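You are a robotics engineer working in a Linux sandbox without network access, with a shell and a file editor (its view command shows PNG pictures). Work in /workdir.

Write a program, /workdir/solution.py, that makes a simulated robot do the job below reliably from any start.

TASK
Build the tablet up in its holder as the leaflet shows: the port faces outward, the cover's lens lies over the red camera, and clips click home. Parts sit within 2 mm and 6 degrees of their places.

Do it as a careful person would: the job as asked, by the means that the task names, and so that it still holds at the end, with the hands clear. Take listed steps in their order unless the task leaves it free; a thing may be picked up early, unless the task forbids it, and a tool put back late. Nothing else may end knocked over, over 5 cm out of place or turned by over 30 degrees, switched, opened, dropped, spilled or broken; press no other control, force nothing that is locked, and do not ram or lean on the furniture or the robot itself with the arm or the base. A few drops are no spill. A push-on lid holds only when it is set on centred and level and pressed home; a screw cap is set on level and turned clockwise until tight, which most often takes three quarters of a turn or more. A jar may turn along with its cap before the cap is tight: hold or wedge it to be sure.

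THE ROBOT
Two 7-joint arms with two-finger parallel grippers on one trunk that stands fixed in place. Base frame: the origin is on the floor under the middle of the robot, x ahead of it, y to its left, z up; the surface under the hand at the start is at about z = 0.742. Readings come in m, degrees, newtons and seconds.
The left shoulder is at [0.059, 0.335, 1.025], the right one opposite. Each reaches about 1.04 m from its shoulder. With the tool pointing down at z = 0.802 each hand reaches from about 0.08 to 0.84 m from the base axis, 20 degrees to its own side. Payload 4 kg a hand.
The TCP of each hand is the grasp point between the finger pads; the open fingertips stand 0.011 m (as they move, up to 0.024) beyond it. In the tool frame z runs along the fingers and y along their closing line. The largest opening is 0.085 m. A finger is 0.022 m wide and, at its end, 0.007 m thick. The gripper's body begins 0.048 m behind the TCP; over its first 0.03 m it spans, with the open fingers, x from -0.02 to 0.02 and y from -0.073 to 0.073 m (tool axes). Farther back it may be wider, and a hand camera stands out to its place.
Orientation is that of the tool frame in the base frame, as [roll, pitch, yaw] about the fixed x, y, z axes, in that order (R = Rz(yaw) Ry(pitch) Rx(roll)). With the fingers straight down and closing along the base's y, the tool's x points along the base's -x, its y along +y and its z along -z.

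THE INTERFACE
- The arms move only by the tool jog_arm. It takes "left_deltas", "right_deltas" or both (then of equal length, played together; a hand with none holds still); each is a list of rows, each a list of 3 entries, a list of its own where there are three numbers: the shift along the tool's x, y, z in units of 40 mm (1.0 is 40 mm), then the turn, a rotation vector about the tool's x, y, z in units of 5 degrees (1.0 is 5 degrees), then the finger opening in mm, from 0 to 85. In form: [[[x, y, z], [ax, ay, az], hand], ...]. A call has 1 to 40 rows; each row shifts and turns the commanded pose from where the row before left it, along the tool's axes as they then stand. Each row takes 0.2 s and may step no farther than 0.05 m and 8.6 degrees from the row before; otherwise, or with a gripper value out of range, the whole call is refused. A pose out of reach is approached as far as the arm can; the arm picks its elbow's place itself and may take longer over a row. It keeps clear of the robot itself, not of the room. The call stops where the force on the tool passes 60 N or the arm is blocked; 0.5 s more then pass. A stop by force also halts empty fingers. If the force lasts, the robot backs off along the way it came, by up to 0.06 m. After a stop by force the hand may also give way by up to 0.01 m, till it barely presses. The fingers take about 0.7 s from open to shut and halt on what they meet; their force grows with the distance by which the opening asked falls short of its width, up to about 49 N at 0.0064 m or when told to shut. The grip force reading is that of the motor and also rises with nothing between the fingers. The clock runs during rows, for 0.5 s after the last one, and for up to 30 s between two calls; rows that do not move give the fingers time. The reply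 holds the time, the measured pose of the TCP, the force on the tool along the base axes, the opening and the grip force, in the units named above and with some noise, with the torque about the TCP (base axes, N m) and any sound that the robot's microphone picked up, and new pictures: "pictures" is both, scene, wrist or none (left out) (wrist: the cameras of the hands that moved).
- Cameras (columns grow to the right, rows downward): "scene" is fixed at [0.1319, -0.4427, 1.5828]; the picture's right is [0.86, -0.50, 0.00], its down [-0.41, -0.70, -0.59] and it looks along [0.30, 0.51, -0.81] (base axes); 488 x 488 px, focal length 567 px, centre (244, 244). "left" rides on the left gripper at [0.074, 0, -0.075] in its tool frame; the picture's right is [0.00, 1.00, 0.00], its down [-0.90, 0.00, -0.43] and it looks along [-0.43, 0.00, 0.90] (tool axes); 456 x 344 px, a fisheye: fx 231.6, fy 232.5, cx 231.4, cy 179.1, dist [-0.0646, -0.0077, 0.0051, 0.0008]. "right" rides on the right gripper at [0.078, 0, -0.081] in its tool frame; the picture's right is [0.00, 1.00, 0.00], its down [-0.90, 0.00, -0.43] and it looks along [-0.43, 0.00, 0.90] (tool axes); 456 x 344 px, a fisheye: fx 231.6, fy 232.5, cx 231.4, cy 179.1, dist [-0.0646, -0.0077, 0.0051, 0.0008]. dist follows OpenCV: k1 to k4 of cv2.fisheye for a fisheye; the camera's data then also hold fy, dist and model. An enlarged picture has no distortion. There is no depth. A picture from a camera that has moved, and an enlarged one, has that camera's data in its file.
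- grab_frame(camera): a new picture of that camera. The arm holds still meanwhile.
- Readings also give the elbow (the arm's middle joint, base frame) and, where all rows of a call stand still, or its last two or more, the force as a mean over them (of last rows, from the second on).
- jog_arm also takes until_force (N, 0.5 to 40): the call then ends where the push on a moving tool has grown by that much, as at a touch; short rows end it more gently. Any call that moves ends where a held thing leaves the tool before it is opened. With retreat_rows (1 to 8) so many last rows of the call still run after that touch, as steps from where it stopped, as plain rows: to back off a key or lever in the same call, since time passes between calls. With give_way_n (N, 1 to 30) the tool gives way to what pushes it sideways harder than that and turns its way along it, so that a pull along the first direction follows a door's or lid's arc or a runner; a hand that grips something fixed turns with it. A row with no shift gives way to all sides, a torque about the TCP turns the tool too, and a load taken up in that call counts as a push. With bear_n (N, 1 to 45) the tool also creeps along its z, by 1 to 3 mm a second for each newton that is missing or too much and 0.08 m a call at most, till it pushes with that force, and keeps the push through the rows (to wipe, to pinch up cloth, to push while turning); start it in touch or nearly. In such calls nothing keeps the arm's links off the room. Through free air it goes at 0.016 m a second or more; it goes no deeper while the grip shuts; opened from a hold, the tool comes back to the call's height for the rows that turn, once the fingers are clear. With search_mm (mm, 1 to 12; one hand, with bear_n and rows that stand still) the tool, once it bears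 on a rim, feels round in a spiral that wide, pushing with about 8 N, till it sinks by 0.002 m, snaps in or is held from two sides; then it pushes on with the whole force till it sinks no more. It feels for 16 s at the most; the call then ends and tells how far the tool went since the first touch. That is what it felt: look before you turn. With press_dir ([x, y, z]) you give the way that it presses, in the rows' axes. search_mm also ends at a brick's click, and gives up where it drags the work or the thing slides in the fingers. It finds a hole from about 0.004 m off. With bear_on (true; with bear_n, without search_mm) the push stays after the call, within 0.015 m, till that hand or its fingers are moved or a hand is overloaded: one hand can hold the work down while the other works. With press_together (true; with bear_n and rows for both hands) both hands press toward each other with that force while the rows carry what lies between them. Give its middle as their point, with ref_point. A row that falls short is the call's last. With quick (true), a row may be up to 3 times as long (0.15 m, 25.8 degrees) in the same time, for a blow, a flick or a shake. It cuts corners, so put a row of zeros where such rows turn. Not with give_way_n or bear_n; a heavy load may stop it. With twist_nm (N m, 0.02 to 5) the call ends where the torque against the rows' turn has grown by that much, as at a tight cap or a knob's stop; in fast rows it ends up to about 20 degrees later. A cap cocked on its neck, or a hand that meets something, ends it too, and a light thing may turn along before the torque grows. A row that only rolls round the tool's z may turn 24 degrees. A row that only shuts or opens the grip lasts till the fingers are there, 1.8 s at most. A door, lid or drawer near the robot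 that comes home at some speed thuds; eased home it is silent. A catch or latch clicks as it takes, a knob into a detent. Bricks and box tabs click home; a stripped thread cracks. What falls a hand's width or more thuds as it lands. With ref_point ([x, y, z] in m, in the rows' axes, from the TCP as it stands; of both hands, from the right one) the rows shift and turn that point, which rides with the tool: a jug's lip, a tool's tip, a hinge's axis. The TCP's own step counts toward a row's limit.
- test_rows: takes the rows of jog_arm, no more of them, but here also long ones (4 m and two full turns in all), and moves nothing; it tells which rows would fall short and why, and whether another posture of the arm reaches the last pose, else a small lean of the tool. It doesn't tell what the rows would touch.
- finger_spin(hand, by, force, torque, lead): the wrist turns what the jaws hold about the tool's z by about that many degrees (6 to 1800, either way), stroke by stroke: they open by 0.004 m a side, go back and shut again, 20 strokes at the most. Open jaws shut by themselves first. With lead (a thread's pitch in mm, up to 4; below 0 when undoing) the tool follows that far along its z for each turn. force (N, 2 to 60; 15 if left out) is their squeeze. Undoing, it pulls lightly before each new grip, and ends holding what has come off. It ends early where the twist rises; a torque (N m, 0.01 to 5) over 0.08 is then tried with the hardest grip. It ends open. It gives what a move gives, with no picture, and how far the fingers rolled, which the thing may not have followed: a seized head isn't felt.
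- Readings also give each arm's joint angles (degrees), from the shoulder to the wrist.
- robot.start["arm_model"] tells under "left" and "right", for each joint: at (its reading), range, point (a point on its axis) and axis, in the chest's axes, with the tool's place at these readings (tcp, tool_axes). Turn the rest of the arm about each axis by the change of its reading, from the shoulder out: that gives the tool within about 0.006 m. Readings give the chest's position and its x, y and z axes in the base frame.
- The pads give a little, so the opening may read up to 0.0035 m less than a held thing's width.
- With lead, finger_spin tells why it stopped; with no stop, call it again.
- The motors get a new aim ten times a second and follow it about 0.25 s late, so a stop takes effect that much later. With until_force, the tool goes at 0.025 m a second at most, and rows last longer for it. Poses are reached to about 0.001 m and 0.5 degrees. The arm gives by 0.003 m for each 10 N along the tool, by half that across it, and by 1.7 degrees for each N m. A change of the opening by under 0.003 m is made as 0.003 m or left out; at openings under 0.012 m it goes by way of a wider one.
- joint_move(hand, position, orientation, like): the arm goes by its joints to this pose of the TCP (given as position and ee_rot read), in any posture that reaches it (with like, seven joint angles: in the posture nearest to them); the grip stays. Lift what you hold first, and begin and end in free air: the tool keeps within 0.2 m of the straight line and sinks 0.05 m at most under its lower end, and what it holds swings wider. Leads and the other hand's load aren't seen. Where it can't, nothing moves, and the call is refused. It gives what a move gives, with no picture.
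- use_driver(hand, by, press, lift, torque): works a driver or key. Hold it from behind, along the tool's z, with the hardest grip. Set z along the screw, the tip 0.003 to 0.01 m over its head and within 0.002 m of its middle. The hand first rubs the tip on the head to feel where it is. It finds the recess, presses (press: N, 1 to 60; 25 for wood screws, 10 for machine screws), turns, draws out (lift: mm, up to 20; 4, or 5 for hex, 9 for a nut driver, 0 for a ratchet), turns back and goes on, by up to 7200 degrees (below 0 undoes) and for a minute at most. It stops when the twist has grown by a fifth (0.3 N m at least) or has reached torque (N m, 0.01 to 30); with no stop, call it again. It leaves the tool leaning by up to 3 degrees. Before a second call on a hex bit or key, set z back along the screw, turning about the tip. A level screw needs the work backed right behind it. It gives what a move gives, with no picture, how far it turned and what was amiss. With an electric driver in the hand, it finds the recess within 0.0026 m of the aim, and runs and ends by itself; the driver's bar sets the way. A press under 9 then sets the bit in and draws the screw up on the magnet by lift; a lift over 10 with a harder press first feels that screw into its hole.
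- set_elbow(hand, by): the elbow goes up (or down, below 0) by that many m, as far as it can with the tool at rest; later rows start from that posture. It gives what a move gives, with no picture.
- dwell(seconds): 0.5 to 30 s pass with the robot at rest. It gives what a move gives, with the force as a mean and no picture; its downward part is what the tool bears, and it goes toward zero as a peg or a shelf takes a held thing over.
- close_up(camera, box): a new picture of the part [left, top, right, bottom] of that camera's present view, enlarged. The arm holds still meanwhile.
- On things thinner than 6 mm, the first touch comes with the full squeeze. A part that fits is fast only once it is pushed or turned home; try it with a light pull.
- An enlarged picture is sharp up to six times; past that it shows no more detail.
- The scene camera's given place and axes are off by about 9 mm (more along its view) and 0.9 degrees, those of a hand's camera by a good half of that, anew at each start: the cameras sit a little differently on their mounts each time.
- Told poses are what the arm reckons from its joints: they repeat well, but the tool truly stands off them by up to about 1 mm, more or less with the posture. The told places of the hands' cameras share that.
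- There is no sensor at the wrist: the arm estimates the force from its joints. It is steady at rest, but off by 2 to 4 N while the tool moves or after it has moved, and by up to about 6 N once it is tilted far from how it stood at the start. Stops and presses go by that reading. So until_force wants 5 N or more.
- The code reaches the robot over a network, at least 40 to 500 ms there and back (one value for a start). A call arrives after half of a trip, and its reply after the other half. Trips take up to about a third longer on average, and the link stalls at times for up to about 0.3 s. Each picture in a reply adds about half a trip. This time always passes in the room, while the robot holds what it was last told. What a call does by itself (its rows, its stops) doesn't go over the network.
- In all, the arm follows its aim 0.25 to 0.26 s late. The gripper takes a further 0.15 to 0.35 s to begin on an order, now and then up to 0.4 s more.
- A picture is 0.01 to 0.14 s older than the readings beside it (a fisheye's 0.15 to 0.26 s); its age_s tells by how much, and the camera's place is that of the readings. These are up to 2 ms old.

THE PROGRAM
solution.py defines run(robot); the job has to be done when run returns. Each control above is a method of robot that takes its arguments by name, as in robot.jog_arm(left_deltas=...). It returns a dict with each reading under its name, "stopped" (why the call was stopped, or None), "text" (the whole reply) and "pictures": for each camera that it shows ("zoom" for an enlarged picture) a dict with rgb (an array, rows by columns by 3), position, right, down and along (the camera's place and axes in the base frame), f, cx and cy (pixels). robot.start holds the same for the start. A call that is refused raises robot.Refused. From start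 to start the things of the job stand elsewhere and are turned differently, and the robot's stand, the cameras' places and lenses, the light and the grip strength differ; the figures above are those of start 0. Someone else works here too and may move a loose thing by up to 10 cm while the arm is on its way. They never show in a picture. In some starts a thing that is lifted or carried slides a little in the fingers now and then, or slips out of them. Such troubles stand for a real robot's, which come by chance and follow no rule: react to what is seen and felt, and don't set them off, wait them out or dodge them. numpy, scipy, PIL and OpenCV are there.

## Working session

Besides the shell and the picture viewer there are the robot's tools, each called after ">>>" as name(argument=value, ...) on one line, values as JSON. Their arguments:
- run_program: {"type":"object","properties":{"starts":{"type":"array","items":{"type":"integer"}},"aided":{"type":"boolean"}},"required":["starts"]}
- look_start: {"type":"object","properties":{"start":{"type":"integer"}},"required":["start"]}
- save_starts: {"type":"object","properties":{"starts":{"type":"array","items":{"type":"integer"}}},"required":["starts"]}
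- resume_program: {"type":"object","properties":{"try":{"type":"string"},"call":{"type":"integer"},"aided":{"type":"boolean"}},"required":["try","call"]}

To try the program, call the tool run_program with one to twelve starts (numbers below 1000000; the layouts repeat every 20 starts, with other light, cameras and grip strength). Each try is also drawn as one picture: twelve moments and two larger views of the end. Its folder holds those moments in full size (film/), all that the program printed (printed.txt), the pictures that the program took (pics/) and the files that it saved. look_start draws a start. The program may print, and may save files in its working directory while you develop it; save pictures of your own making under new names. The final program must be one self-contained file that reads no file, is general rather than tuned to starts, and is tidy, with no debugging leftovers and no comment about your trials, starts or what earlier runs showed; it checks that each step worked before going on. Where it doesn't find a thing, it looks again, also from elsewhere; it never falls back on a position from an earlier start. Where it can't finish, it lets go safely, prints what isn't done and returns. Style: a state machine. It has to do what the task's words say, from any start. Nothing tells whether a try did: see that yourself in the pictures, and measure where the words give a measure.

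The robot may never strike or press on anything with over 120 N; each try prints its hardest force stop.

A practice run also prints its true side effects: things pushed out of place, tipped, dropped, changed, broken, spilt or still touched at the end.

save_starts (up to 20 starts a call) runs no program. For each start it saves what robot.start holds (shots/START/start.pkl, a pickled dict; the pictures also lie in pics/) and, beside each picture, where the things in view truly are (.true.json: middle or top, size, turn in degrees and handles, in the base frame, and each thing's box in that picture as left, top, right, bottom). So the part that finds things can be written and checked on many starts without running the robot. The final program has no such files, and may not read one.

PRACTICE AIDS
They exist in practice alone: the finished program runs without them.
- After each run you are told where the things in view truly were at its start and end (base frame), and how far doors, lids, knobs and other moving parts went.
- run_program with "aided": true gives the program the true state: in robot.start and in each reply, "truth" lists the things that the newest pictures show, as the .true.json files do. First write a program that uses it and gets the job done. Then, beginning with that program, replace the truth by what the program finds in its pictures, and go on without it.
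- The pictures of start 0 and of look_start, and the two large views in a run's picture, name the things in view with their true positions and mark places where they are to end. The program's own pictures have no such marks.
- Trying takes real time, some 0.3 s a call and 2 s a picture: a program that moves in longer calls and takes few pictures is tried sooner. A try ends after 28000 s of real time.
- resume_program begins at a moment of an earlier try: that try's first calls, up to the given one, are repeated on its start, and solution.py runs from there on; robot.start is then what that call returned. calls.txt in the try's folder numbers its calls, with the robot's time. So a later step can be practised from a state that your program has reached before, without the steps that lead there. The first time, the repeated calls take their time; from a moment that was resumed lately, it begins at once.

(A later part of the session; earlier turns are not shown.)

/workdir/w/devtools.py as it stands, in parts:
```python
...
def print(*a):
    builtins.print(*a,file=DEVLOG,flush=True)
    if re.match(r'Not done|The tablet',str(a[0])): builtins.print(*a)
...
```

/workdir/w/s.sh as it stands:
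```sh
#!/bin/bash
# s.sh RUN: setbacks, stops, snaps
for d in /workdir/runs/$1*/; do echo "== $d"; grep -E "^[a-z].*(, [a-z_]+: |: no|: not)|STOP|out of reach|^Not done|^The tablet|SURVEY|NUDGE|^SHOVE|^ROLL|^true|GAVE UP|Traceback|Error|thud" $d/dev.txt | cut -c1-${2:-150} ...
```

>>> run_program(starts=[304,307,311], aided=true)

```text
start 304: the program ran to its end; ended at 1406 s after 532 calls; force stops 0; side effects: none; picture: runs/046_start304/film.png
truly, at the start (base frame, m): tablet speaker middle [0.412, 0.198, 0.745], turned -68.0 degrees; tablet speaker middle [0.342, 0.216, 0.745], turned 142.0 degrees; antenna block middle [0.263, 0.348, 0.743], turned -152.0 degrees; vibration motor middle [0.364, 0.032, 0.745], turned -162.0 degrees; charging port board middle [0.462, -0.054, 0.745], turned -94.0 degrees; large camera middle [0.373, -0.001, 0.746], turned -4.0 degrees; small camera middle [0.305, 0.086, 0.745], turned -113.0 degrees; tablet main board middle [0.393, -0.096, 0.744], turned -90.0 degrees; tablet battery middle [0.324, -0.081, 0.745], turned -2.0 degrees; tablet battery middle [0.54, -0.061, 0.745], turned 95.0 degrees; battery bridge middle [0.265, -0.002, 0.742], turned -109.0 degrees; battery bridge middle [0.423, 0.098, 0.744], turned 140.0 degrees; shield can middle [0.356, 0.149, 0.744], turned -161.0 degrees; card reader middle [0.612, 0.176, 0.744], turned 73.0 degrees; modem module middle [0.284, -0.184, 0.744], turned -151.0 degrees; tablet back cover middle [0.512, 0.303, 0.753], turned 0.0 degrees
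truly, at the end (base frame, m): tablet speaker middle [0.491, 0.01, 0.757], turned -90.0 degrees; tablet speaker middle [0.49, 0.171, 0.757], turned 91.0 degrees; antenna block middle [0.53, 0.173, 0.757], turned 90.0 degrees; vibration motor middle [0.525, 0.01, 0.757], turned -117.0 degrees; charging port board middle [0.553, 0.005, 0.757], turned -90.0 degrees; large camera middle [0.562, 0.168, 0.758], turned 2.0 degrees; small camera middle [0.565, 0.026, 0.757], turned 0.0 degrees; tablet main board middle [0.56, 0.091, 0.756], turned -90.0 degrees; tablet battery middle [0.503, 0.124, 0.757], turned -90.0 degrees; tablet battery middle [0.503, 0.057, 0.757], turned -90.0 degrees; battery bridge middle [0.542, 0.123, 0.759], turned -90.0 degrees; battery bridge middle [0.542, 0.057, 0.759], turned 90.0 degrees; shield can middle [0.563, 0.091, 0.759], turned -90.0 degrees; card reader middle [0.566, 0.122, 0.759], turned 90.0 degrees; modem module middle [0.566, 0.06, 0.759], turned 90.0 degrees; tablet back cover middle [0.521, 0.09, 0.768], turned -90.0 degrees
The tablet is built.

start 307: the program ran to its end; ended at 1504 s after 518 calls; force stops 0; side effects: none; picture: runs/046_start307/film.png
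truly, at the start (base frame, m): tablet speaker middle [0.346, 0.086, 0.745], turned -140.0 degrees; tablet speaker middle [0.296, 0.373, 0.745], turned -43.0 degrees; antenna block middle [0.323, -0.103, 0.745], turned 49.0 degrees; vibration motor middle [0.261, -0.005, 0.743], turned 68.0 degrees; charging port board middle [0.397, 0.002, 0.745], turned 98.0 degrees; large camera middle [0.263, 0.174, 0.744], turned -56.0 degrees; small camera middle [0.397, 0.045, 0.745], turned 176.0 degrees; tablet main board middle [0.44, -0.125, 0.751], turned -90.0 degrees; tablet battery middle [0.57, -0.064, 0.745], turned -104.0 degrees; tablet battery middle [0.546, -0.176, 0.745], turned -171.0 degrees; battery bridge middle [0.399, 0.193, 0.744], turned -77.0 degrees; battery bridge middle [0.392, -0.106, 0.744], turned 55.0 degrees; shield can middle [0.611, -0.158, 0.744], turned 54.0 degrees; card reader middle [0.477, -0.156, 0.744], turned -164.0 degrees; modem module middle [0.339, -0.061, 0.744], turned -108.0 degrees; tablet back cover middle [0.508, 0.299, 0.753], turned -3.0 degrees
truly, at the end (base frame, m): tablet speaker middle [0.491, 0.01, 0.757], turned 90.0 degrees; tablet speaker middle [0.491, 0.172, 0.757], turned -90.0 degrees; antenna block middle [0.531, 0.173, 0.757], turned 90.0 degrees; vibration motor middle [0.525, 0.022, 0.758], turned 96.0 degrees; charging port board middle [0.553, 0.005, 0.757], turned -91.0 degrees; large camera middle [0.563, 0.169, 0.758], turned -90.0 degrees; small camera middle [0.565, 0.026, 0.757], turned 88.0 degrees; tablet main board middle [0.56, 0.09, 0.756], turned -90.0 degrees; tablet battery middle [0.503, 0.124, 0.757], turned -90.0 degrees; tablet battery middle [0.503, 0.058, 0.757], turned -90.0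 degrees; battery bridge middle [0.542, 0.058, 0.759], turned -90.0 degrees; battery bridge middle [0.542, 0.124, 0.759], turned 90.0 degrees; shield can middle [0.563, 0.09, 0.759], turned 89.0 degrees; card reader middle [0.565, 0.121, 0.759], turned 90.0 degrees; modem module middle [0.565, 0.059, 0.759], turned -90.0 degrees; tablet back cover middle [0.52, 0.091, 0.768], turned -90.0 degrees
The tablet is built.

start 311: the program ran to its end; ended at 1149 s after 480 calls; force stops 0; side effects: none; picture: runs/046_start311/film.png
truly, at the start (base frame, m): tablet speaker middle [0.376, 0.125, 0.745], turned -57.0 degrees; tablet speaker middle [0.369, 0.252, 0.745], turned 116.0 degrees; antenna block middle [0.664, 0.113, 0.745], turned -92.0 degrees; vibration motor middle [0.312, -0.167, 0.743], turned 24.0 degrees; charging port board middle [0.392, -0.074, 0.745], turned -70.0 degrees; large camera middle [0.405, 0.037, 0.746], turned -146.0 degrees; small camera middle [0.392, 0.31, 0.745], turned 92.0 degrees; tablet main board middle [0.396, -0.168, 0.744], turned -60.0 degrees; tablet battery middle [0.583, -0.11, 0.745], turned -86.0 degrees; tablet battery middle [0.574, -0.205, 0.745], turned -108.0 degrees; battery bridge middle [0.653, -0.139, 0.744], turned -102.0 degrees; battery bridge middle [0.475, -0.236, 0.744], turned 111.0 degrees; shield can middle [0.45, -0.286, 0.744], turned -101.0 degrees; card reader middle [0.422, 0.226, 0.744], turned 46.0 degrees; modem module middle [0.313, -0.049, 0.742], turned 3.0 degrees; tablet back cover middle [0.556, 0.268, 0.753], turned 0.0 degrees
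truly, at the end (base frame, m): tablet speaker middle [0.54, -0.041, 0.757], turned -90.0 degrees; tablet speaker middle [0.54, 0.121, 0.757], turned 90.0 degrees; antenna block middle [0.58, 0.123, 0.757], turned -90.0 degrees; vibration motor middle [0.575, -0.041, 0.757], turned 51.0 degrees; charging port board middle [0.604, -0.045, 0.757], turned -90.0 degrees; large camera middle [0.613, 0.118, 0.758], turned 90.0 degrees; small camera middle [0.615, -0.024, 0.757], turned 91.0 degrees; tablet main board middle [0.61, 0.04, 0.756], turned -90.0 degrees; tablet battery middle [0.553, 0.007, 0.757], turned -90.0 degrees; tablet battery middle [0.552, 0.073, 0.757], turned -90.0 degrees; battery bridge middle [0.592, 0.008, 0.759], turned -90.0 degrees; battery bridge middle [0.592, 0.074, 0.759], turned -90.0 degrees; shield can middle [0.613, 0.04, 0.759], turned 90.0 degrees; card reader middle [0.615, 0.071, 0.759], turned 90.0 degrees; modem module middle [0.616, 0.009, 0.759], turned -90.0 degrees; tablet back cover middle [0.57, 0.041, 0.768], turned -90.0 degrees
The tablet is built.
```

```bash
cd /workdir; w/s.sh 046 170 40; grep -n "vibration motor" runs/046_start307/dev.txt | head -80
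```

```text
== /workdir/runs/046_start304/
      1    [135] STOP stopped in row 11 (left hand): the held thing left the tool; the commanded pose is now the measured one
      1 antenna, carry: it slipped out of the fingers
      1 antenna, approach: it is not seen there from close by
      1 ROLL antenna [call 176, 461 s, cpu 102]
      1 main board, carry: it slipped out of the fingers
      1    [284] STOP stopped in row 1 (left hand): the held thing left the tool; the commanded pose is now the measured one
      1 The tablet is built.
snaps: 7
== /workdir/runs/046_start307/
      3 vibration motor, pick: the fingers did not close on it
      1 SHOVE vibration motor [call 230, 694 s, cpu 208]
      1 The tablet is built.
snaps: 7
== /workdir/runs/046_start311/
      1 right speaker, approach: it is not seen there from close by
      1 shield can, approach: it is not seen there from close by
      1 The tablet is built.
snaps: 7
157:FIND vibration motor [call 186, 511 s, cpu 113]
160:APPROACH vibration motor [call 188, 527 s, cpu 123]
162:PICK vibration motor [call 190, 540 s, cpu 141]
167:vibration motor, pick: the fingers did not close on it
168:RECOVER vibration motor [call 197, 563 s, cpu 141]
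169:FIND vibration motor [call 198, 565 s, cpu 141]
172:APPROACH vibration motor [call 200, 580 s, cpu 150]
174:PICK vibration motor [call 202, 591 s, cpu 165]
179:vibration motor, pick: the fingers did not close on it
180:RECOVER vibration motor [call 210, 616 s, cpu 165]
181:FIND vibration motor [call 211, 618 s, cpu 165]
184:APPROACH vibration motor [call 213, 631 s, cpu 173]
186:PICK vibration motor [call 215, 642 s, cpu 190]
191:vibration motor, pick: the fingers did not close on it
192:RECOVER vibration motor [call 222, 665 s, cpu 190]
193:RELOCATE vibration motor [call 223, 667 s, cpu 190]
195:FIND vibration motor [call 227, 677 s, cpu 192]
198:APPROACH vibration motor [call 230, 694 s, cpu 201]
199:SHOVE vibration motor [call 230, 694 s, cpu 208]
201:FIND vibration motor [call 236, 718 s, cpu 208]
205:APPROACH vibration motor [call 242, 742 s, cpu 221]
207:PICK vibration motor [call 244, 757 s, cpu 239]
211:CARRY vibration motor [call 250, 777 s, cpu 239]
212:SEAT vibration motor [call 251, 781 s, cpu 239]
217:CHECK vibration motor [call 257, 791 s, cpu 239]
221:     offset vibration motor [-0.18  0.54  0.01  0.12 -0.24 77.14]
222:CHOOSE vibration motor [call 259, 793 s, cpu 239]
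441:     offset vibration motor [-0.03  0.47 -0.    1.71  0.31 -2.9 ]
```

```bash
cd /workdir && sed -n 157,240p runs/046_start307/dev.txt | cut -c1-220; echo ...; sed -n 420,520p runs/046_start307/dev.txt | cut -c1-220; cat w/v.py; ls runs/046_start307 runs/046_start307/film
```

```text
FIND vibration motor [call 186, 511 s, cpu 113]
     pinpoint 0.82
     #54 fit_freely MOTOR q=0.80 [260.4   -5.29 740.04] yaw -4.2 tilt 0.1 d [-0.08 -0.05  0.   -0.05 -0.06 -1.68]
APPROACH vibration motor [call 188, 527 s, cpu 123]
     #55 fit_freely MOTOR q=0.94 [260.4   -5.18 740.05] yaw -4.2 tilt 0.1 d [-0.01  0.12  0.01  0.06 -0.08  0.01]
PICK vibration motor [call 190, 540 s, cpu 141]
     grip right hand [262.63  -5.34 770.21] yaw -4 rel [  0.     2.24  30.16 -19.61  19.61  88.44] w 12.6 room 3.6 bite 1.6 True cost 1.65 expo 0
     feel 766.5 tips 742.5 rel [ 0.27 -0.16  6.02] [1.8, -0.2, 3.2]
     fingers 7.6 -> 7.3, 1 N [0.0, -0.9, 2.3]
     fingers 16.1 -> 16.5, 0 N [-0.3, -0.7, -0.9]
vibration motor, pick: the fingers did not close on it
RECOVER vibration motor [call 197, 563 s, cpu 141]
FIND vibration motor [call 198, 565 s, cpu 141]
     pinpoint 0.81
     #56 fit_freely MOTOR q=0.94 [258.05  -4.53 740.03] yaw -5.7 tilt 0.4 d [ -0.4   -0.02  -0.01   0.1    0.38 -13.56]
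APPROACH vibration motor [call 200, 580 s, cpu 150]
     #57 fit_freely MOTOR q=0.91 [258.93  -5.06 740.02] yaw -9.8 tilt 0.4 d [ 0.93 -0.44 -0.01 -0.07 -0.02 -4.1 ]
PICK vibration motor [call 202, 591 s, cpu 165]
     grip right hand [264.12  -5.95 769.08] yaw 170 rel [  0.    -5.26  29.05 -19.61  19.61  88.44] w 12.6 room 2.5 bite 2.8 True cost 2.46 expo 0
     feel 766.5 tips 742.5 rel [0.08 0.25 6.05] [-0.3, -1.6, 3.7]
     fingers 7.6 -> 7.9, 0 N [-0.3, -1.0, 0.2]
     fingers 16.1 -> 16.1, 0 N [-0.4, -1.1, 0.0]
vibration motor, pick: the fingers did not close on it
RECOVER vibration motor [call 210, 616 s, cpu 165]
FIND vibration motor [call 211, 618 s, cpu 165]
     pinpoint 0.85
     #58 fit_freely MOTOR q=0.93 [257.36  -4.55 740.03] yaw -9.4 tilt 0.2 d [ -0.15  -0.22  -0.01  -0.16  -0.1  -11.93]
APPROACH vibration motor [call 213, 631 s, cpu 173]
     #59 fit_freely MOTOR q=0.95 [257.58  -4.31 740.04] yaw -9.4 tilt 0.1 d [ 0.18  0.28  0.    0.02  0.08 -0.  ]
PICK vibration motor [call 215, 642 s, cpu 190]
     grip right hand [254.52  -0.03 769.09] yaw -54 rel [  0.    -5.26  29.05 -19.61  19.61  88.44] w 12.6 room 2.5 bite 2.8 True cost 2.29 expo 0
     feel 766.6 tips 742.5 rel [0.48 0.33 6.13] [0.2, -1.4, 2.9]
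     fingers 7.6 -> 7.3, 0 N [0.1, -1.6, -0.5]
     fingers 16.1 -> 16.5, 0 N [0.1, -1.6, -0.2]
vibration motor, pick: the fingers did not close on it
RECOVER vibration motor [call 222, 665 s, cpu 190]
RELOCATE vibration motor [call 223, 667 s, cpu 190]
     #60 fit built q=0.69 [520.07  91.01 753.39] yaw -89.8 tilt 0.0 d [-0.58  0.03  0.09 -0.02  0.01 -0.03]
FIND vibration motor [call 227, 677 s, cpu 192]
     pinpoint 0.83
     #61 fit_freely MOTOR q=0.86 [258.86  -6.28 740.04] yaw 0.8 tilt 0.2 d [-0.15  0.18 -0.    0.21  0.03  0.77]
APPROACH vibration motor [call 230, 694 s, cpu 201]
SHOVE vibration motor [call 230, 694 s, cpu 208]
     feel None tips 735.1 rel [ 0.18  0.25 -0.88] [-0.1, -1.0, 0.3]
FIND vibration motor [call 236, 718 s, cpu 208]
     leads [(263.0, -7.0, 740.0, 0), (389.0, -102.0, 742.0, 0), (396.0, -108.0, 742.0, 0), (209.0, 68.0, 740.0, 0), (237.0, 51.0, 740.0, 0)]
     pinpoint 0.84
     #62 fit_freely MOTOR q=0.90 [262.88  -6.69 739.99] yaw -14.5 tilt 0.3 d [  0.11   0.32  -0.01   0.27  -0.13 -14.47]
APPROACH vibration motor [call 242, 742 s, cpu 221]
     #63 fit_freely MOTOR q=0.96 [262.53  -6.96 740.  ] yaw -14.5 tilt 0.3 d [-0.27 -0.35  0.01 -0.03  0.03 -0.02]
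PICK vibration motor [call 244, 757 s, cpu 239]
     grip left hand [262.53  -6.96 766.85] yaw -14 rel [ 0.    0.   26.85  0.    0.   90.  ] w 12.6 room 0.7 bite 1.8 True cost -0.50 expo 0
     feel 766.0 tips 742.0 rel [ 0.67 -0.24  5.95] [0.5, 0.1, 4.2]
     fingers 7.6 -> 12.8, 33 N [0.9, -0.2, 1.7]
CARRY vibration motor [call 250, 777 s, cpu 239]
SEAT vibration motor [call 251, 781 s, cpu 239]
     #64 fit MOTOR q=1.00 [526.39   9.51 765.98] yaw -89.8 tilt 0.7 d [-0.2  -0.04 -0.04  0.26  0.11  0.  ]
     #65 fit built q=0.84 [520.16  90.45 753.8 ] yaw -89.6 tilt 0.0 d [-0.02  0.11 -0.01 -0.    0.    0.14]
     feel 781.0 tips 756.9 rel [ 0.1  -0.27  5.92] [0.0, 0.5, 3.7]
     fingers 16.1 -> 16.5, 0 N [0.4, 0.2, 1.4]
CHECK vibration motor [call 257, 791 s, cpu 239]
     pinpoint 0.80
     #66 fit_freely MOTOR q=0.96 [525.97   9.79 753.79] yaw -12.6 tilt 0.2 d [  0.12   0.11  -0.01  -0.08  -0.23 -12.61]
     #67 fit built q=0.90 [520.07  90.58 753.79] yaw -89.7 tilt 0.0 d [-0.15  0.02 -0.01 -0.    0.    0.02]
     offset vibration motor [-0.18  0.54  0.01  0.12 -0.24 77.14]
CHOOSE vibration motor [call 259, 793 s, cpu 239]
     leads [(444.0, -125.0, 742.0, -91)]
FIND main board [call 259, 793 s, cpu 260]
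     pinpoint 0.42
     #68 fit_freely BOARD q=0.57 [ 439.79 -124.31  746.89] yaw -89.8 tilt 0.9 d [-0.29  0.07 -1.11 -0.04  0.89 -0.43]
APPROACH main board [call 261, 820 s, cpu 269]
     #69 fit_freely BOARD q=0.50 [ 439.97 -123.99  746.17] yaw -90.0 tilt 2.2 d [-0.3   0.18 -0.73 -1.79  0.24 -0.14]
     #70 fit_freely BOARD q=0.56 [ 439.87 -124.55  747.8 ] yaw -89.8 tilt 1.0 d [ 0.56 -0.1   1.63 -0.82  0.55  0.13]
PICK main board [call 267, 845 s, cpu 273]
     grip right hand [ 439.87 -124.55  770.17] yaw -90 rel [ 0.    0.   22.38  0.    0.    0.  ] w 30.0 room 4.8 bite 1.5 True cost 0.44 expo 0
     feel None tips 747.7 rel [-0.37 -0.05  0.43] [0.5, -0.8, 0.2]
     fingers 28.0 -> 29.9, 18 N [0.1, -0.4, 0.6]
CARRY main board [call 274, 859 s, cpu 273]
SEAT main board [call 275, 862 s, cpu 273]
     #71 fit BOARD q=0.66 [559.12  90.97 767.42] yaw -89.7 tilt 0.3 d [-0.15 -0.15  1.19  0.2  -0.19  0.12]
     #72 fit built q=0.83 [520.47  90.58 753.74] yaw -89.8 tilt 0.0 d [-0.24  0.26 -0.1   0.   -0.02 -0.06]
     feel None tips 758.1 rel [-0.32  0.64  0.71] [-1.5, -0.5, 0.3]
     fingers 33.5 -> 33.2, 0 N [-1.7, -1.1, -0.3]
CHECK main board [call 283, 874 s, cpu 273]
...
     feel 786.0 tips 762.1 rel [ 0.32 -0.11  7.62] [-0.2, 0.7, 4.7]
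   [458] heard: snap snap
     bear 15 z 784.5 [-3.4, 3.2, 14.9]
CHOOSE right bridge [call 460, 1322 s, cpu 368]
INSPECT right bridge [call 460, 1322 s, cpu 368]
     #120 fit built q=0.64 [520.77  91.02 753.74] yaw -89.9 tilt 0.0 d [ 0.04  0.47 -0.06 -0.01 -0.01 -0.04]
     #121 fit built q=0.66 [520.81  91.09 753.76] yaw -89.9 tilt 0.0 d [-0.03  0.51 -0.04 -0.01 -0.01 -0.04]
     #122 fit built q=0.61 [520.49  91.   753.85] yaw -89.9 tilt 0.0 d [ 0.06  0.19  0.04 -0.02  0.02 -0.09]
     #123 fit SPEAKER q=0.99 [490.62 171.8  753.77] yaw -90.2 tilt 0.7 d [ 0.17 -0.01  0.03 -0.59  0.4  -0.32]
     offset left speaker [ 0.17 -0.01  0.03 -0.59  0.4  -0.32]
     #124 fit SPEAKER q=0.93 [490.59   9.57 753.85] yaw -90.1 tilt 0.5 d [ 0.4   0.03  0.03 -0.46  0.02 -0.14]
     offset right speaker [ 0.4   0.03  0.03 -0.46  0.02 -0.14]
     #125 fit LARGE_CAMERA q=0.90 [562.65 169.12 753.71] yaw -90.1 tilt 0.9 d [-0.02  0.02 -0.02 -0.64  0.68 -0.2 ]
     offset large camera [-0.02  0.02 -0.02 -0.64  0.68 -0.2 ]
     #126 fit ANTENNA q=0.94 [530.7  174.13 753.71] yaw -89.9 tilt 3.5 d [-0.09  0.08 -0.03  0.08  3.49  0.02]
     offset antenna [-0.09  0.08 -0.03  0.08  3.49  0.02]
     #127 fit SMALL_CAMERA q=0.86 [564.89  26.85 753.79] yaw -89.7 tilt 1.3 d [-0.31 -0.66 -0.02 -0.44  1.19  0.3 ]
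     offset small camera [-0.31 -0.66 -0.02 -0.44  1.19  0.3 ]
     #128 fit PORT q=0.87 [553.54   5.94 753.79] yaw -89.5 tilt 0.6 d [ 0.09 -0.02 -0.02 -0.01 -0.61  0.44]
     offset port board [ 0.09 -0.02 -0.02 -0.01 -0.61  0.44]
     #129 fit MOTOR q=0.97 [526.03  10.04 753.81] yaw -92.8 tilt 1.7 d [-0.03  0.47 -0.    1.71  0.31 -2.9 ]
     offset vibration motor [-0.03  0.47 -0.    1.71  0.31 -2.9 ]
     #130 fit BOARD q=0.73 [559.97  91.51 753.79] yaw -90.0 tilt 2.1 d [-0.36 -0.34  0.03  2.06  0.42 -0.12]
     offset main board [-0.36 -0.34  0.03  2.06  0.42 -0.12]
     #131 fit MODEM q=0.99 [565.67  60.48 755.72] yaw -89.9 tilt 2.2 d [-0.32 -0.2  -0.04 -2.16  0.47 -0.01]
     offset modem [-0.32 -0.2  -0.04 -2.16  0.47 -0.01]
     #132 fit READER q=0.88 [566.02 123.14 755.78] yaw -90.3 tilt 1.7 d [-0.98  0.26  0.03  0.53  1.61 -0.38]
     offset card reader [-0.98  0.26  0.03  0.53  1.61 -0.38]
     #133 fit SHIELD q=0.68 [563.26  91.79 755.71] yaw -90.9 tilt 0.1 d [-0.64 -0.05 -0.04  0.06 -0.01 -1.  ]
     offset shield can [-0.64 -0.05 -0.04  0.06 -0.01 -1.  ]
     #134 fit BATTERY q=0.86 [499.1 124.2 753.8] yaw -89.7 tilt 1.6 d [-0.15  0.35  0.03 -0.76  1.42  0.18]
     offset left battery [-0.15  0.35  0.03 -0.76  1.42  0.18]
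     #135 fit BATTERY q=0.86 [499.19  58.12 753.81] yaw -90.0 tilt 0.6 d [-0.07  0.33  0.04 -0.21 -0.54 -0.09]
     offset right battery [-0.07  0.33  0.04 -0.21 -0.54 -0.09]
     #136 fit BRIDGE q=0.66 [542.3  124.26 756.15] yaw -90.0 tilt 1.0 d [-0.13  0.04 -0.    0.84  0.54 -0.1 ]
     offset left bridge [-0.13  0.04 -0.    0.84  0.54 -0.1 ]
     #137 fit BRIDGE q=0.67 [542.39  57.74 756.17] yaw -90.1 tilt 1.2 d [ 0.39  0.02  0.01  0.68 -0.95 -0.17]
     offset right bridge [ 0.39  0.02  0.01  0.68 -0.95 -0.17]
CHOOSE cover [call 467, 1334 s, cpu 371]
     leads [(509.0, 300.0, 742.0, -4), (367.0, -322.0, 742.0, 87), (525.0, 384.0, 742.0, -179)]
FIND cover [call 467, 1334 s, cpu 390]
     pinpoint 0.84
     #138 fit_freely COVER q=0.97 [508.15 299.27 741.19] yaw -3.2 tilt 0.1 d [0.65 0.64 2.19 0.15 0.   0.15]
APPROACH cover [call 469, 1361 s, cpu 401]
     #139 fit_freely COVER q=0.95 [508.24 299.05 741.41] yaw -3.2 tilt 0.3 d [ 0.11 -0.21  0.22 -0.47  0.13 -0.  ]
PICK cover [call 471, 1377 s, cpu 402]
     grip left hand [508.24 299.05 776.44] yaw 177 rel [  0.     0.    35.03   0.     0.   180.  ] w 28.0 room 11.5 bite 9.0 True cost -0.67 expo 0
     feel None tips 753.4 rel [-0.34 -0.15 -0.04] [-0.7, -0.1, 1.5]
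     fingers 23.0 -> 27.9, 30 N [-0.2, 0.2, 1.1]
CARRY cover [call 476, 1388 s, cpu 402]
SEAT cover [call 477, 1392 s, cpu 402]
     #140 fit COVER q=0.88 [520.95  90.15 769.3 ] yaw -89.7 tilt 0.3 d [ 1.49  0.07  0.34 -0.05  0.29 -0.03]
     #141 fit built q=0.00 [520.3   91.06 753.8 ] yaw -89.9 tilt 0.0 d [0. 0. 0. 0. 0. 0.]
     feel 793.2 tips 769.7 rel [ 0.66 -1.26  7.56] [-0.2, -2.6, 0.9]
     fingers 31.5 -> 31.2, 0 N [0.4, 0.4, 0.4]
CHECK cover [call 483, 1403 s, cpu 402]
     pinpoint 0.77
     #142 fit_freely COVER q=0.90 [520.64  91.74 756.91] yaw -89.8 tilt 0.2 d [ 0.6   0.35  0.11 -0.01 -0.17 -0.63]
     #143 fit built q=0.98 [519.91  90.85 754.5 ] yaw -89.9 tilt 0.0 d [ 0.21 -0.39  0.7   0.01  0.   -0.02]
     offset cover [-0.89  0.73 -0.59 -0.02 -0.17  0.07]
PRESS cover [call 485, 1405 s, cpu 416]
     feel 803.5 tips 779.6 rel [0.35 0.33 6.82] [-1.1, -1.0, 4.9]
     bear 15 z 803.3 [-3.8, 0.6, 13.9]
   [490] heard: snap snap
     bear 30 z 802.2 [-9.1, 3.8, 29.7]
CHOOSE cover [call 492, 1434 s, cpu 417]
     leads [(335.0, 295.0, 742.0, 39), (602.0, -286.0, 742.0, 85), (480.0, -204.0, 742.0, 0), (504.0, -240.0, 742.0, 12), (449.0, -301.0, 742.0, 85)]
FIND pen [call 492, 1434 s, cpu 425]
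     pinpoint 0.40
     #144 fit_freely PEN q=0.88 [334.81 294.12 742.34] yaw 38.4 tilt 0.3 d [-0.18  0.08  0.33 -0.   -0.27  0.39]
APPROACH pen [call 495, 1449 s, cpu 428]
     #145 fit_freely PEN q=0.77 [334.9  294.28 742.82] yaw 38.4 tilt 0.2 d [ 0.17  0.07  0.48 -0.    0.42 -0.01]
PICK pen [call 497, 1455 s, cpu 429]
     grip left hand [334.9  294.28 767.34] yaw 38 rel [  0.     0.    24.52   0.     0.   180.  ] w 7.6 room 0.4 bite 2.7 True cost -1.42 expo 0
     feel 766.2 tips 742.1 rel [ 0.4  -0.18  5.24] [-0.6, -0.9, 3.4]
     fingers 2.6 -> 7.9, 40 N [-0.2, -1.0, 0.3]
CARRY pen [call 503, 1469 s, cpu 429]
SEAT pen [call 504, 1472 s, cpu 429]
     #146 fit PEN q=0.77 [478.69  91.69 777.04] yaw -89.9 tilt 1.1 d [-0.04  0.21 -0.08 -0.09  1.02  0.26]
     #147 fit built q=0.72 [520.34  91.12 753.58] yaw -89.9 tilt 0.1 d [-0.14  0.2  -0.22 -0.04  0.08 -0.02]
     feel 789.7 tips 765.6 rel [ 0.11 -0.13  5.67] [-1.3, 0.6, 5.6]
     fingers 13.0 -> 13.6, 0 N [-0.5, 0.6, 0.9]
CHECK pen [call 510, 1483 s, cpu 430]
     pinpoint 0.46
     #148 fit_freely PEN q=0.77 [478.14  91.22 765.87] yaw 90.2 tilt 0.4 d [-0.17 -0.01 -3.13  0.01 -0.39  0.57]
     #149 fit built q=0.62 [520.27  91.07 753.64] yaw -89.8 tilt 0.0 d [-0.1   0.13 -0.16 -0.02 -0.01  0.04]
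     offset pen [  -0.27   -0.13    0.02   -0.63    0.01 -179.92]
PRESS pen [call 512, 1485 s, cpu 434]
   [514] heard: snap snap
     feel 797.2 tips 773.3 rel [ 1.2  -0.11  5.72] [1.3, -0.7, 4.0]
CHOOSE pen [call 516, 1499 s, cpu 434]
FINISH pen [call 516, 1499 s, cpu 434]
The tablet is built.
# v.py RUN cols size idx...   (idx: shot numbers, a-b ranges; pN raw picture; suffix r = no overlay)
from lib import *
import sys
L=Log(sys.argv[1]); cols,sz=int(sys.argv[2]),int(sys.argv[3]); ims=[]
for a in sys.argv[4:]:
    raw=a.endswith('r'); a=a.rstrip('r')
    if a[0]=='p':
        for i in range(int(a[1:].split('-')[0]),int(a[1:].split('-')[-1])+1): ims.append(label(cv2.resize(L.pic(i).data['rgb'],(sz,sz),interpolation=cv2.INTER_AREA),'p%d'%i))
        continue
    for i in range(int(a.split('-')[0]),int(a.split('-')[-1])+1):
        P,m,at,o=L.get(i)
        im=np.clip(P[-1].data['rgb']*1.2,0,255).astype(np.uint8) if raw else overlay(P[-1],m,at,o)
        ims.append(label(cv2.resize(im,(sz,sz),interpolation=cv2.INTER_AREA if im.shape[0]>sz else cv2.INTER_CUBIC),'%d %s'%(i,L.shots[i]['tag'])))
save('/workdir/w/a.png',tile(ims,cols))
runs/046_start307:
calls.txt
dev.txt
film
film.png
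log.pkl
pics
printed.txt
solution.py

runs/046_start307/film:
00_0s.png
01_62s.png
02_94s.png
03_142s.png
04_221s.png
05_321s.png
06_404s.png
07_591s.png
08_865s.png
09_1153s.png
10_1284s.png
11_1504s.png
```

```bash
cd /workdir && sed -n '460,520p' runs/046_start307/calls.txt | cut -c1-200; cat w/stop.py; cat w/mkresume.py | head -40
```

```text
460 1322.2 s jog_arm
461 1325.3 s jog_arm
462 1327.0 s jog_arm
463 1327.5 s close_up
464 1330.4 s jog_arm
465 1330.8 s close_up
466 1333.9 s jog_arm
467 1334.3 s close_up
468 1361.2 s jog_arm
469 1361.7 s close_up
470 1377.0 s jog_arm
471 1377.4 s close_up
472 1379.5 s jog_arm
473 1383.3 s jog_arm
474 1384.4 s jog_arm
475 1386.7 s jog_arm
476 1388.4 s jog_arm
477 1392.5 s jog_arm
478 1393.0 s close_up
479 1395.7 s jog_arm
480 1398.1 s jog_arm
481 1399.2 s jog_arm
482 1401.1 s jog_arm
483 1402.6 s jog_arm
484 1405.3 s jog_arm
485 1405.8 s close_up
486 1423.7 s jog_arm
487 1426.7 s jog_arm
488 1427.8 s jog_arm
489 1429.9 s jog_arm
490 1432.0 s jog_arm
491 1433.4 s jog_arm
492 1434.5 s jog_arm
493 1447.4 s jog_arm
494 1449.1 s jog_arm
495 1449.5 s close_up
496 1455.4 s jog_arm
497 1455.8 s close_up
498 1458.8 s jog_arm
499 1462.3 s jog_arm
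500 1463.4 s jog_arm
501 1464.5 s jog_arm
502 1466.9 s jog_arm
503 1469.0 s jog_arm
504 1472.3 s jog_arm
505 1472.7 s close_up
506 1475.3 s jog_arm
507 1478.0 s jog_arm
508 1479.2 s jog_arm
509 1481.1 s jog_arm
510 1482.8 s jog_arm
511 1485.1 s jog_arm
512 1485.5 s close_up
513 1492.6 s jog_arm
514 1496.1 s jog_arm
515 1497.3 s jog_arm
516 1498.6 s jog_arm
517 1500.0 s jog_arm
518 1504.1 s jog_arm

_choose=Job.choose
def choose(self):
    return State.FINISH if len(self.done)>=9 else _choose(self)
Job.choose=choose
# mkresume.py RUN NDONE ARM x y z yaw -> w/resume.py
from lib import *
import sys,base64
L=Log(sys.argv[1]); k=int(L.dir.split('start')[-1])
st=pickle.load(open(f'/workdir/shots/{k%20}/start.pkl','rb'))
cal={}
for side in ('left','right'):
    d={a:(np.array(b).tolist() if not isinstance(b,str) else b) for a,b in st['pictures'][side].items() if a!='rgb'}
    cal[side]=dict(wide=d,**{a:np.array(b).tolist() for a,b in L.L['cal'][side].items()})
open('/workdir/w/resume.py','w').write(f'''
CAL={cal!r}
_init=Job.__init__
def init(self,robot):
    robot.start=dict(robot.start,pictures={{s:dict(CAL[s]['wide'],rgb=np.zeros((344,456,3),np.uint8)) for s in CAL}})
    _init(self,robot)
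    for a in self.arms:
        for n in ('mount','gain','tablet','camera'): setattr(a,n,np.array(CAL[a.side][n]))
    self.arm=self.arms[{int(sys.argv[3]=='right')}]
Job.__init__=init
def set_up(self):
    self.done=PARTS[:{sys.argv[2]}]; self.built=assembly(self.done)
    self.arm.rise(CRUISE)
    self.bench=Bench(mat_colour(self.arm)); self.take_views(SURVEY_TILES[0],8); self.mat=Mat(self.bench.colour,[v[0] for v in self.views],self.arm.tablet)
    self.begin(PARTS[{sys.argv[2]}])
    lead={list(map(float,sys.argv[4:8]))}
    if not lead: return State.CHOOSE
    self.at=self.lost_at=pose(*lead); self.leads=[self.resting(self.at)]
    return State.FIND
Job.set_up=set_up
_accept=Job.accept
def accept(self):
    r=_accept(self); return State.FINISH if len(self.done)>={sys.argv[2]}+{sys.argv[8] if len(sys.argv)>8 else 1} else r
Job.accept=accept
''')
```

View /workdir/runs/046_start307/film.png

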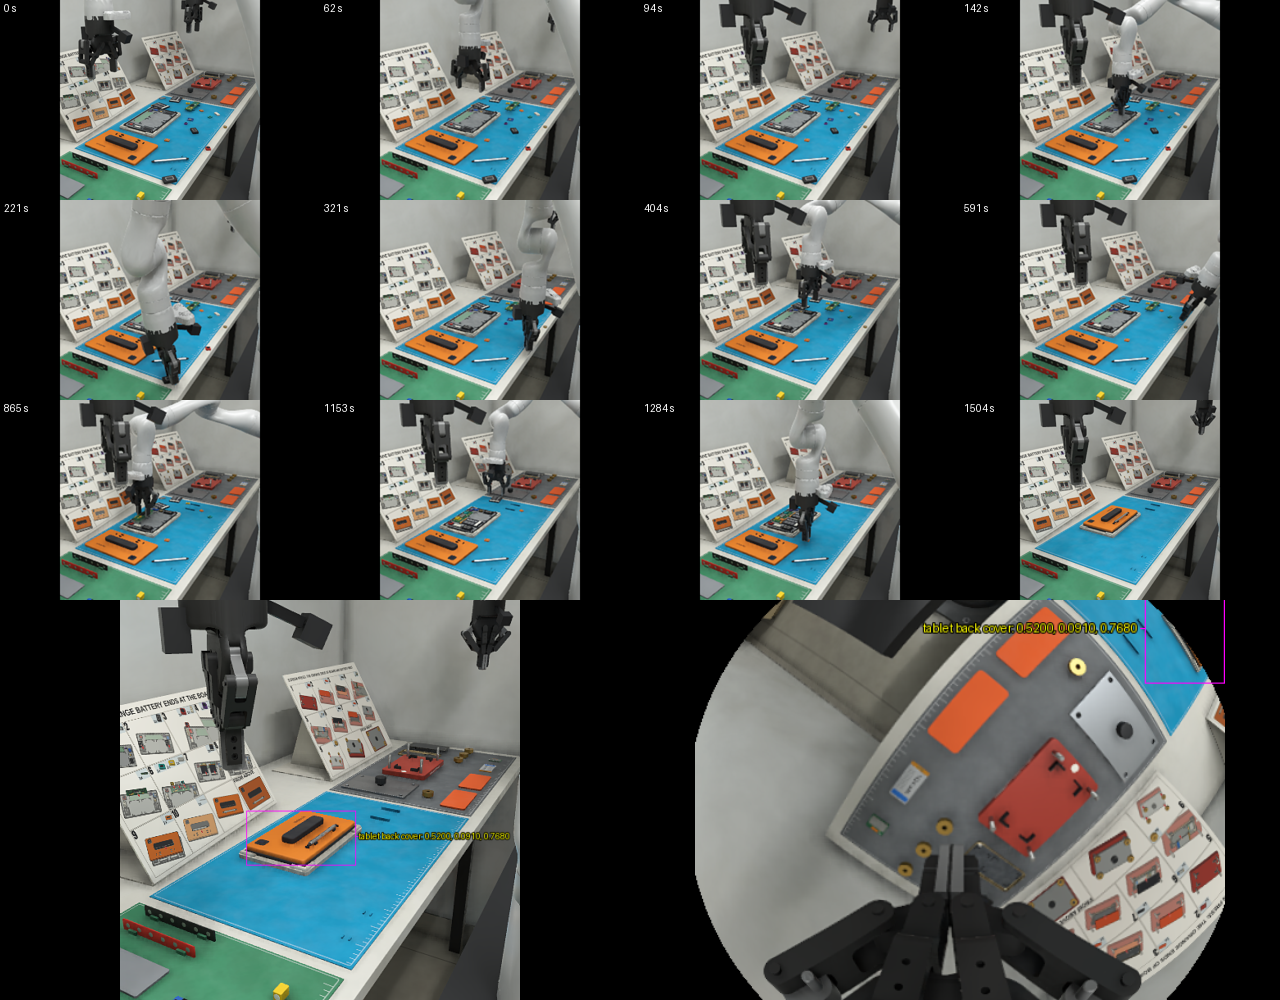

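```bash
cd /workdir && cat > solution.py <<'EOF'
def run(robot):
    print(robot.start['text'])
EOF
```

```text
(no output)
```

>>> resume_program(try="046_start307", call=485, aided=true)

```text
start 307: the program ran to its end; ended at 1406 s after 0 calls; force stops 0; side effects: none; picture: runs/047_start307/film.png
truly, at the start (base frame, m): tablet speaker middle [0.346, 0.086, 0.745], turned -140.0 degrees; tablet speaker middle [0.296, 0.373, 0.745], turned -43.0 degrees; antenna block middle [0.323, -0.103, 0.745], turned 49.0 degrees; vibration motor middle [0.261, -0.005, 0.743], turned 68.0 degrees; charging port board middle [0.397, 0.002, 0.745], turned 98.0 degrees; large camera middle [0.263, 0.174, 0.744], turned -56.0 degrees; small camera middle [0.397, 0.045, 0.745], turned 176.0 degrees; tablet main board middle [0.44, -0.125, 0.751], turned -90.0 degrees; tablet battery middle [0.57, -0.064, 0.745], turned -104.0 degrees; tablet battery middle [0.546, -0.176, 0.745], turned -171.0 degrees; battery bridge middle [0.399, 0.193, 0.744], turned -77.0 degrees; battery bridge middle [0.392, -0.106, 0.744], turned 55.0 degrees; shield can middle [0.611, -0.158, 0.744], turned 54.0 degrees; card reader middle [0.477, -0.156, 0.744], turned -164.0 degrees; modem module middle [0.339, -0.061, 0.744], turned -108.0 degrees; tablet back cover middle [0.508, 0.299, 0.753], turned -3.0 degrees
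truly, at the end (base frame, m): tablet speaker middle [0.491, 0.01, 0.757], turned 90.0 degrees; tablet speaker middle [0.491, 0.172, 0.757], turned -90.0 degrees; antenna block middle [0.531, 0.173, 0.757], turned 90.0 degrees; vibration motor middle [0.525, 0.022, 0.758], turned 96.0 degrees; charging port board middle [0.553, 0.005, 0.757], turned -90.0 degrees; large camera middle [0.563, 0.169, 0.758], turned -90.0 degrees; small camera middle [0.565, 0.026, 0.757], turned 88.0 degrees; tablet main board middle [0.56, 0.09, 0.756], turned -90.0 degrees; tablet battery middle [0.503, 0.124, 0.757], turned -90.0 degrees; tablet battery middle [0.503, 0.058, 0.757], turned -90.0 degrees; battery bridge middle [0.542, 0.058, 0.759], turned -90.0 degrees; battery bridge middle [0.542, 0.124, 0.759], turned 90.0 degrees; shield can middle [0.563, 0.09, 0.759], turned 89.0 degrees; card reader middle [0.565, 0.121, 0.759], turned 90.0 degrees; modem module middle [0.565, 0.059, 0.759], turned -90.0 degrees; tablet back cover middle [0.521, 0.091, 0.769], turned -90.0 degrees
1.30 times; it has an f, cx and cy of its own
```

>>> resume_program(try="046_start307", call=478, aided=true)

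```text
start 307: the program ran to its end; ended at 1393 s after 0 calls; force stops 0; side effects: tab cover is still touched; picture: runs/048_start307/film.png
truly, at the start (base frame, m): tablet speaker middle [0.346, 0.086, 0.745], turned -140.0 degrees; tablet speaker middle [0.296, 0.373, 0.745], turned -43.0 degrees; antenna block middle [0.323, -0.103, 0.745], turned 49.0 degrees; vibration motor middle [0.261, -0.005, 0.743], turned 68.0 degrees; charging port board middle [0.397, 0.002, 0.745], turned 98.0 degrees; large camera middle [0.263, 0.174, 0.744], turned -56.0 degrees; small camera middle [0.397, 0.045, 0.745], turned 176.0 degrees; tablet main board middle [0.44, -0.125, 0.751], turned -90.0 degrees; tablet battery middle [0.57, -0.064, 0.745], turned -104.0 degrees; tablet battery middle [0.546, -0.176, 0.745], turned -171.0 degrees; battery bridge middle [0.399, 0.193, 0.744], turned -77.0 degrees; battery bridge middle [0.392, -0.106, 0.744], turned 55.0 degrees; shield can middle [0.611, -0.158, 0.744], turned 54.0 degrees; card reader middle [0.477, -0.156, 0.744], turned -164.0 degrees; modem module middle [0.339, -0.061, 0.744], turned -108.0 degrees; tablet back cover middle [0.508, 0.299, 0.753], turned -3.0 degrees
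truly, at the end (base frame, m): tablet speaker middle [0.491, 0.009, 0.757], turned 90.0 degrees; tablet speaker middle [0.491, 0.172, 0.757], turned -90.0 degrees; antenna block middle [0.531, 0.173, 0.757], turned 90.0 degrees; vibration motor middle [0.526, 0.01, 0.757], turned 99.0 degrees; charging port board middle [0.554, 0.006, 0.757], turned -89.0 degrees; large camera middle [0.563, 0.169, 0.758], turned -90.0 degrees; small camera middle [0.565, 0.027, 0.757], turned 90.0 degrees; tablet main board middle [0.56, 0.091, 0.756], turned -90.0 degrees; tablet battery middle [0.503, 0.124, 0.757], turned -90.0 degrees; tablet battery middle [0.503, 0.058, 0.757], turned -90.0 degrees; battery bridge middle [0.542, 0.058, 0.759], turned -90.0 degrees; battery bridge middle [0.542, 0.124, 0.759], turned 90.0 degrees; shield can middle [0.563, 0.091, 0.759], turned 89.0 degrees; card reader middle [0.566, 0.122, 0.759], turned 90.0 degrees; modem module middle [0.565, 0.06, 0.759], turned -90.0 degrees; tablet back cover middle [0.521, 0.091, 0.78], turned -90.0 degrees
0.46 times; it has an f, cx and cy of its own
```

>>> resume_program(try="046_start307", call=480, aided=true)

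```text
start 307: the program ran to its end; ended at 1398 s after 0 calls; force stops 0; side effects: tab cover is still touched; picture: runs/049_start307/film.png
truly, at the start (base frame, m): tablet speaker middle [0.346, 0.086, 0.745], turned -140.0 degrees; tablet speaker middle [0.296, 0.373, 0.745], turned -43.0 degrees; antenna block middle [0.323, -0.103, 0.745], turned 49.0 degrees; vibration motor middle [0.261, -0.005, 0.743], turned 68.0 degrees; charging port board middle [0.397, 0.002, 0.745], turned 98.0 degrees; large camera middle [0.263, 0.174, 0.744], turned -56.0 degrees; small camera middle [0.397, 0.045, 0.745], turned 176.0 degrees; tablet main board middle [0.44, -0.125, 0.751], turned -90.0 degrees; tablet battery middle [0.57, -0.064, 0.745], turned -104.0 degrees; tablet battery middle [0.546, -0.176, 0.745], turned -171.0 degrees; battery bridge middle [0.399, 0.193, 0.744], turned -77.0 degrees; battery bridge middle [0.392, -0.106, 0.744], turned 55.0 degrees; shield can middle [0.611, -0.158, 0.744], turned 54.0 degrees; card reader middle [0.477, -0.156, 0.744], turned -164.0 degrees; modem module middle [0.339, -0.061, 0.744], turned -108.0 degrees; tablet back cover middle [0.508, 0.299, 0.753], turned -3.0 degrees
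truly, at the end (base frame, m): tablet back cover middle [0.52, 0.091, 0.769], turned -90.0 degrees; tablet pen middle [0.335, 0.294, 0.746], turned 38.0 degrees; open tablet middle [0.52, 0.091, 0.755], turned -90.0 degrees; tablet leaflet middle [0.762, 0.153, 0.873], turned -85.0 degrees; pressing pad middle [0.325, -0.455, 0.744], turned -90.0 degrees; narrow silver battery middle [0.325, -0.6, 0.744], turned -90.0 degrees; minus contact rail middle [0.528, 0.42, 0.75], turned -90.0 degrees; screen press base middle [0.505, -0.485, 0.77], turned -90.0 degrees; pressing pad middle [0.325, -0.3, 0.744], turned -90.0 degrees; plus contact rail middle [0.528, 0.46, 0.75], turned -90.0 degrees; thumb nut middle [0.397, -0.285, 0.749], turned 90.0 degrees; press plate middle [0.525, -0.295, 0.756], turned 0.0 degrees; torch module middle [0.325, 0.465, 0.748], turned 0.0 degrees; foam pad middle [0.53, 0.525, 0.744], turned -90.0 degrees
time: 1398.1
left_position: [0.5205, 0.0914, 0.7929]
left_ee_rot: [-179.8, 0.0, -89.6]
left_wrist_force: [-0.2, 0.0, 1.5]
left_ft_torque: [-0.02, 0.05, -0.16]
left_gripper_width: 0.0279
left_gripper_force: 29.6
left_joint angles: [19.8, 45.5, -12.5, 90.0, 12.6, 45.7, 52.2]
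left_elbow: [0.3431, 0.234, 1.3209]
right_position: [0.3497, -0.5003, 1.0502]
right_ee_rot: [-179.8, 0.1, 130.1]
right_wrist_force: [-2.1, -0.4, -1.0]
right_ft_torque: [0.11, -0.23, -0.08]
right_gripper_width: 0.0
right_gripper_force: 41.6
right_joint angles: [-35.3, 4.7, -5.3, 100.9, 0.7, 74.4, 159.9]
right_elbow: [0.085, -0.3541, 1.4438]
left joints allow a turn about the tool's z of: [160.0, -280.0]
chest position: [0.0, -0.0001, 1.0247]
chest axes: [[1.0, 0.0, 0.0], [0.0, 1.0, 0.0], [0.0, 0.0, 1.0]]
stopped in row 7 (left hand): the force on the tool changed by as much as was asked; the commanded pose now lies on the row's line, as far along as the tool got
```

```bash
cd /workdir && cd w && python3 v.py 046_start307 2 600 140 140r 142 122r
```

```text
(no output)
```

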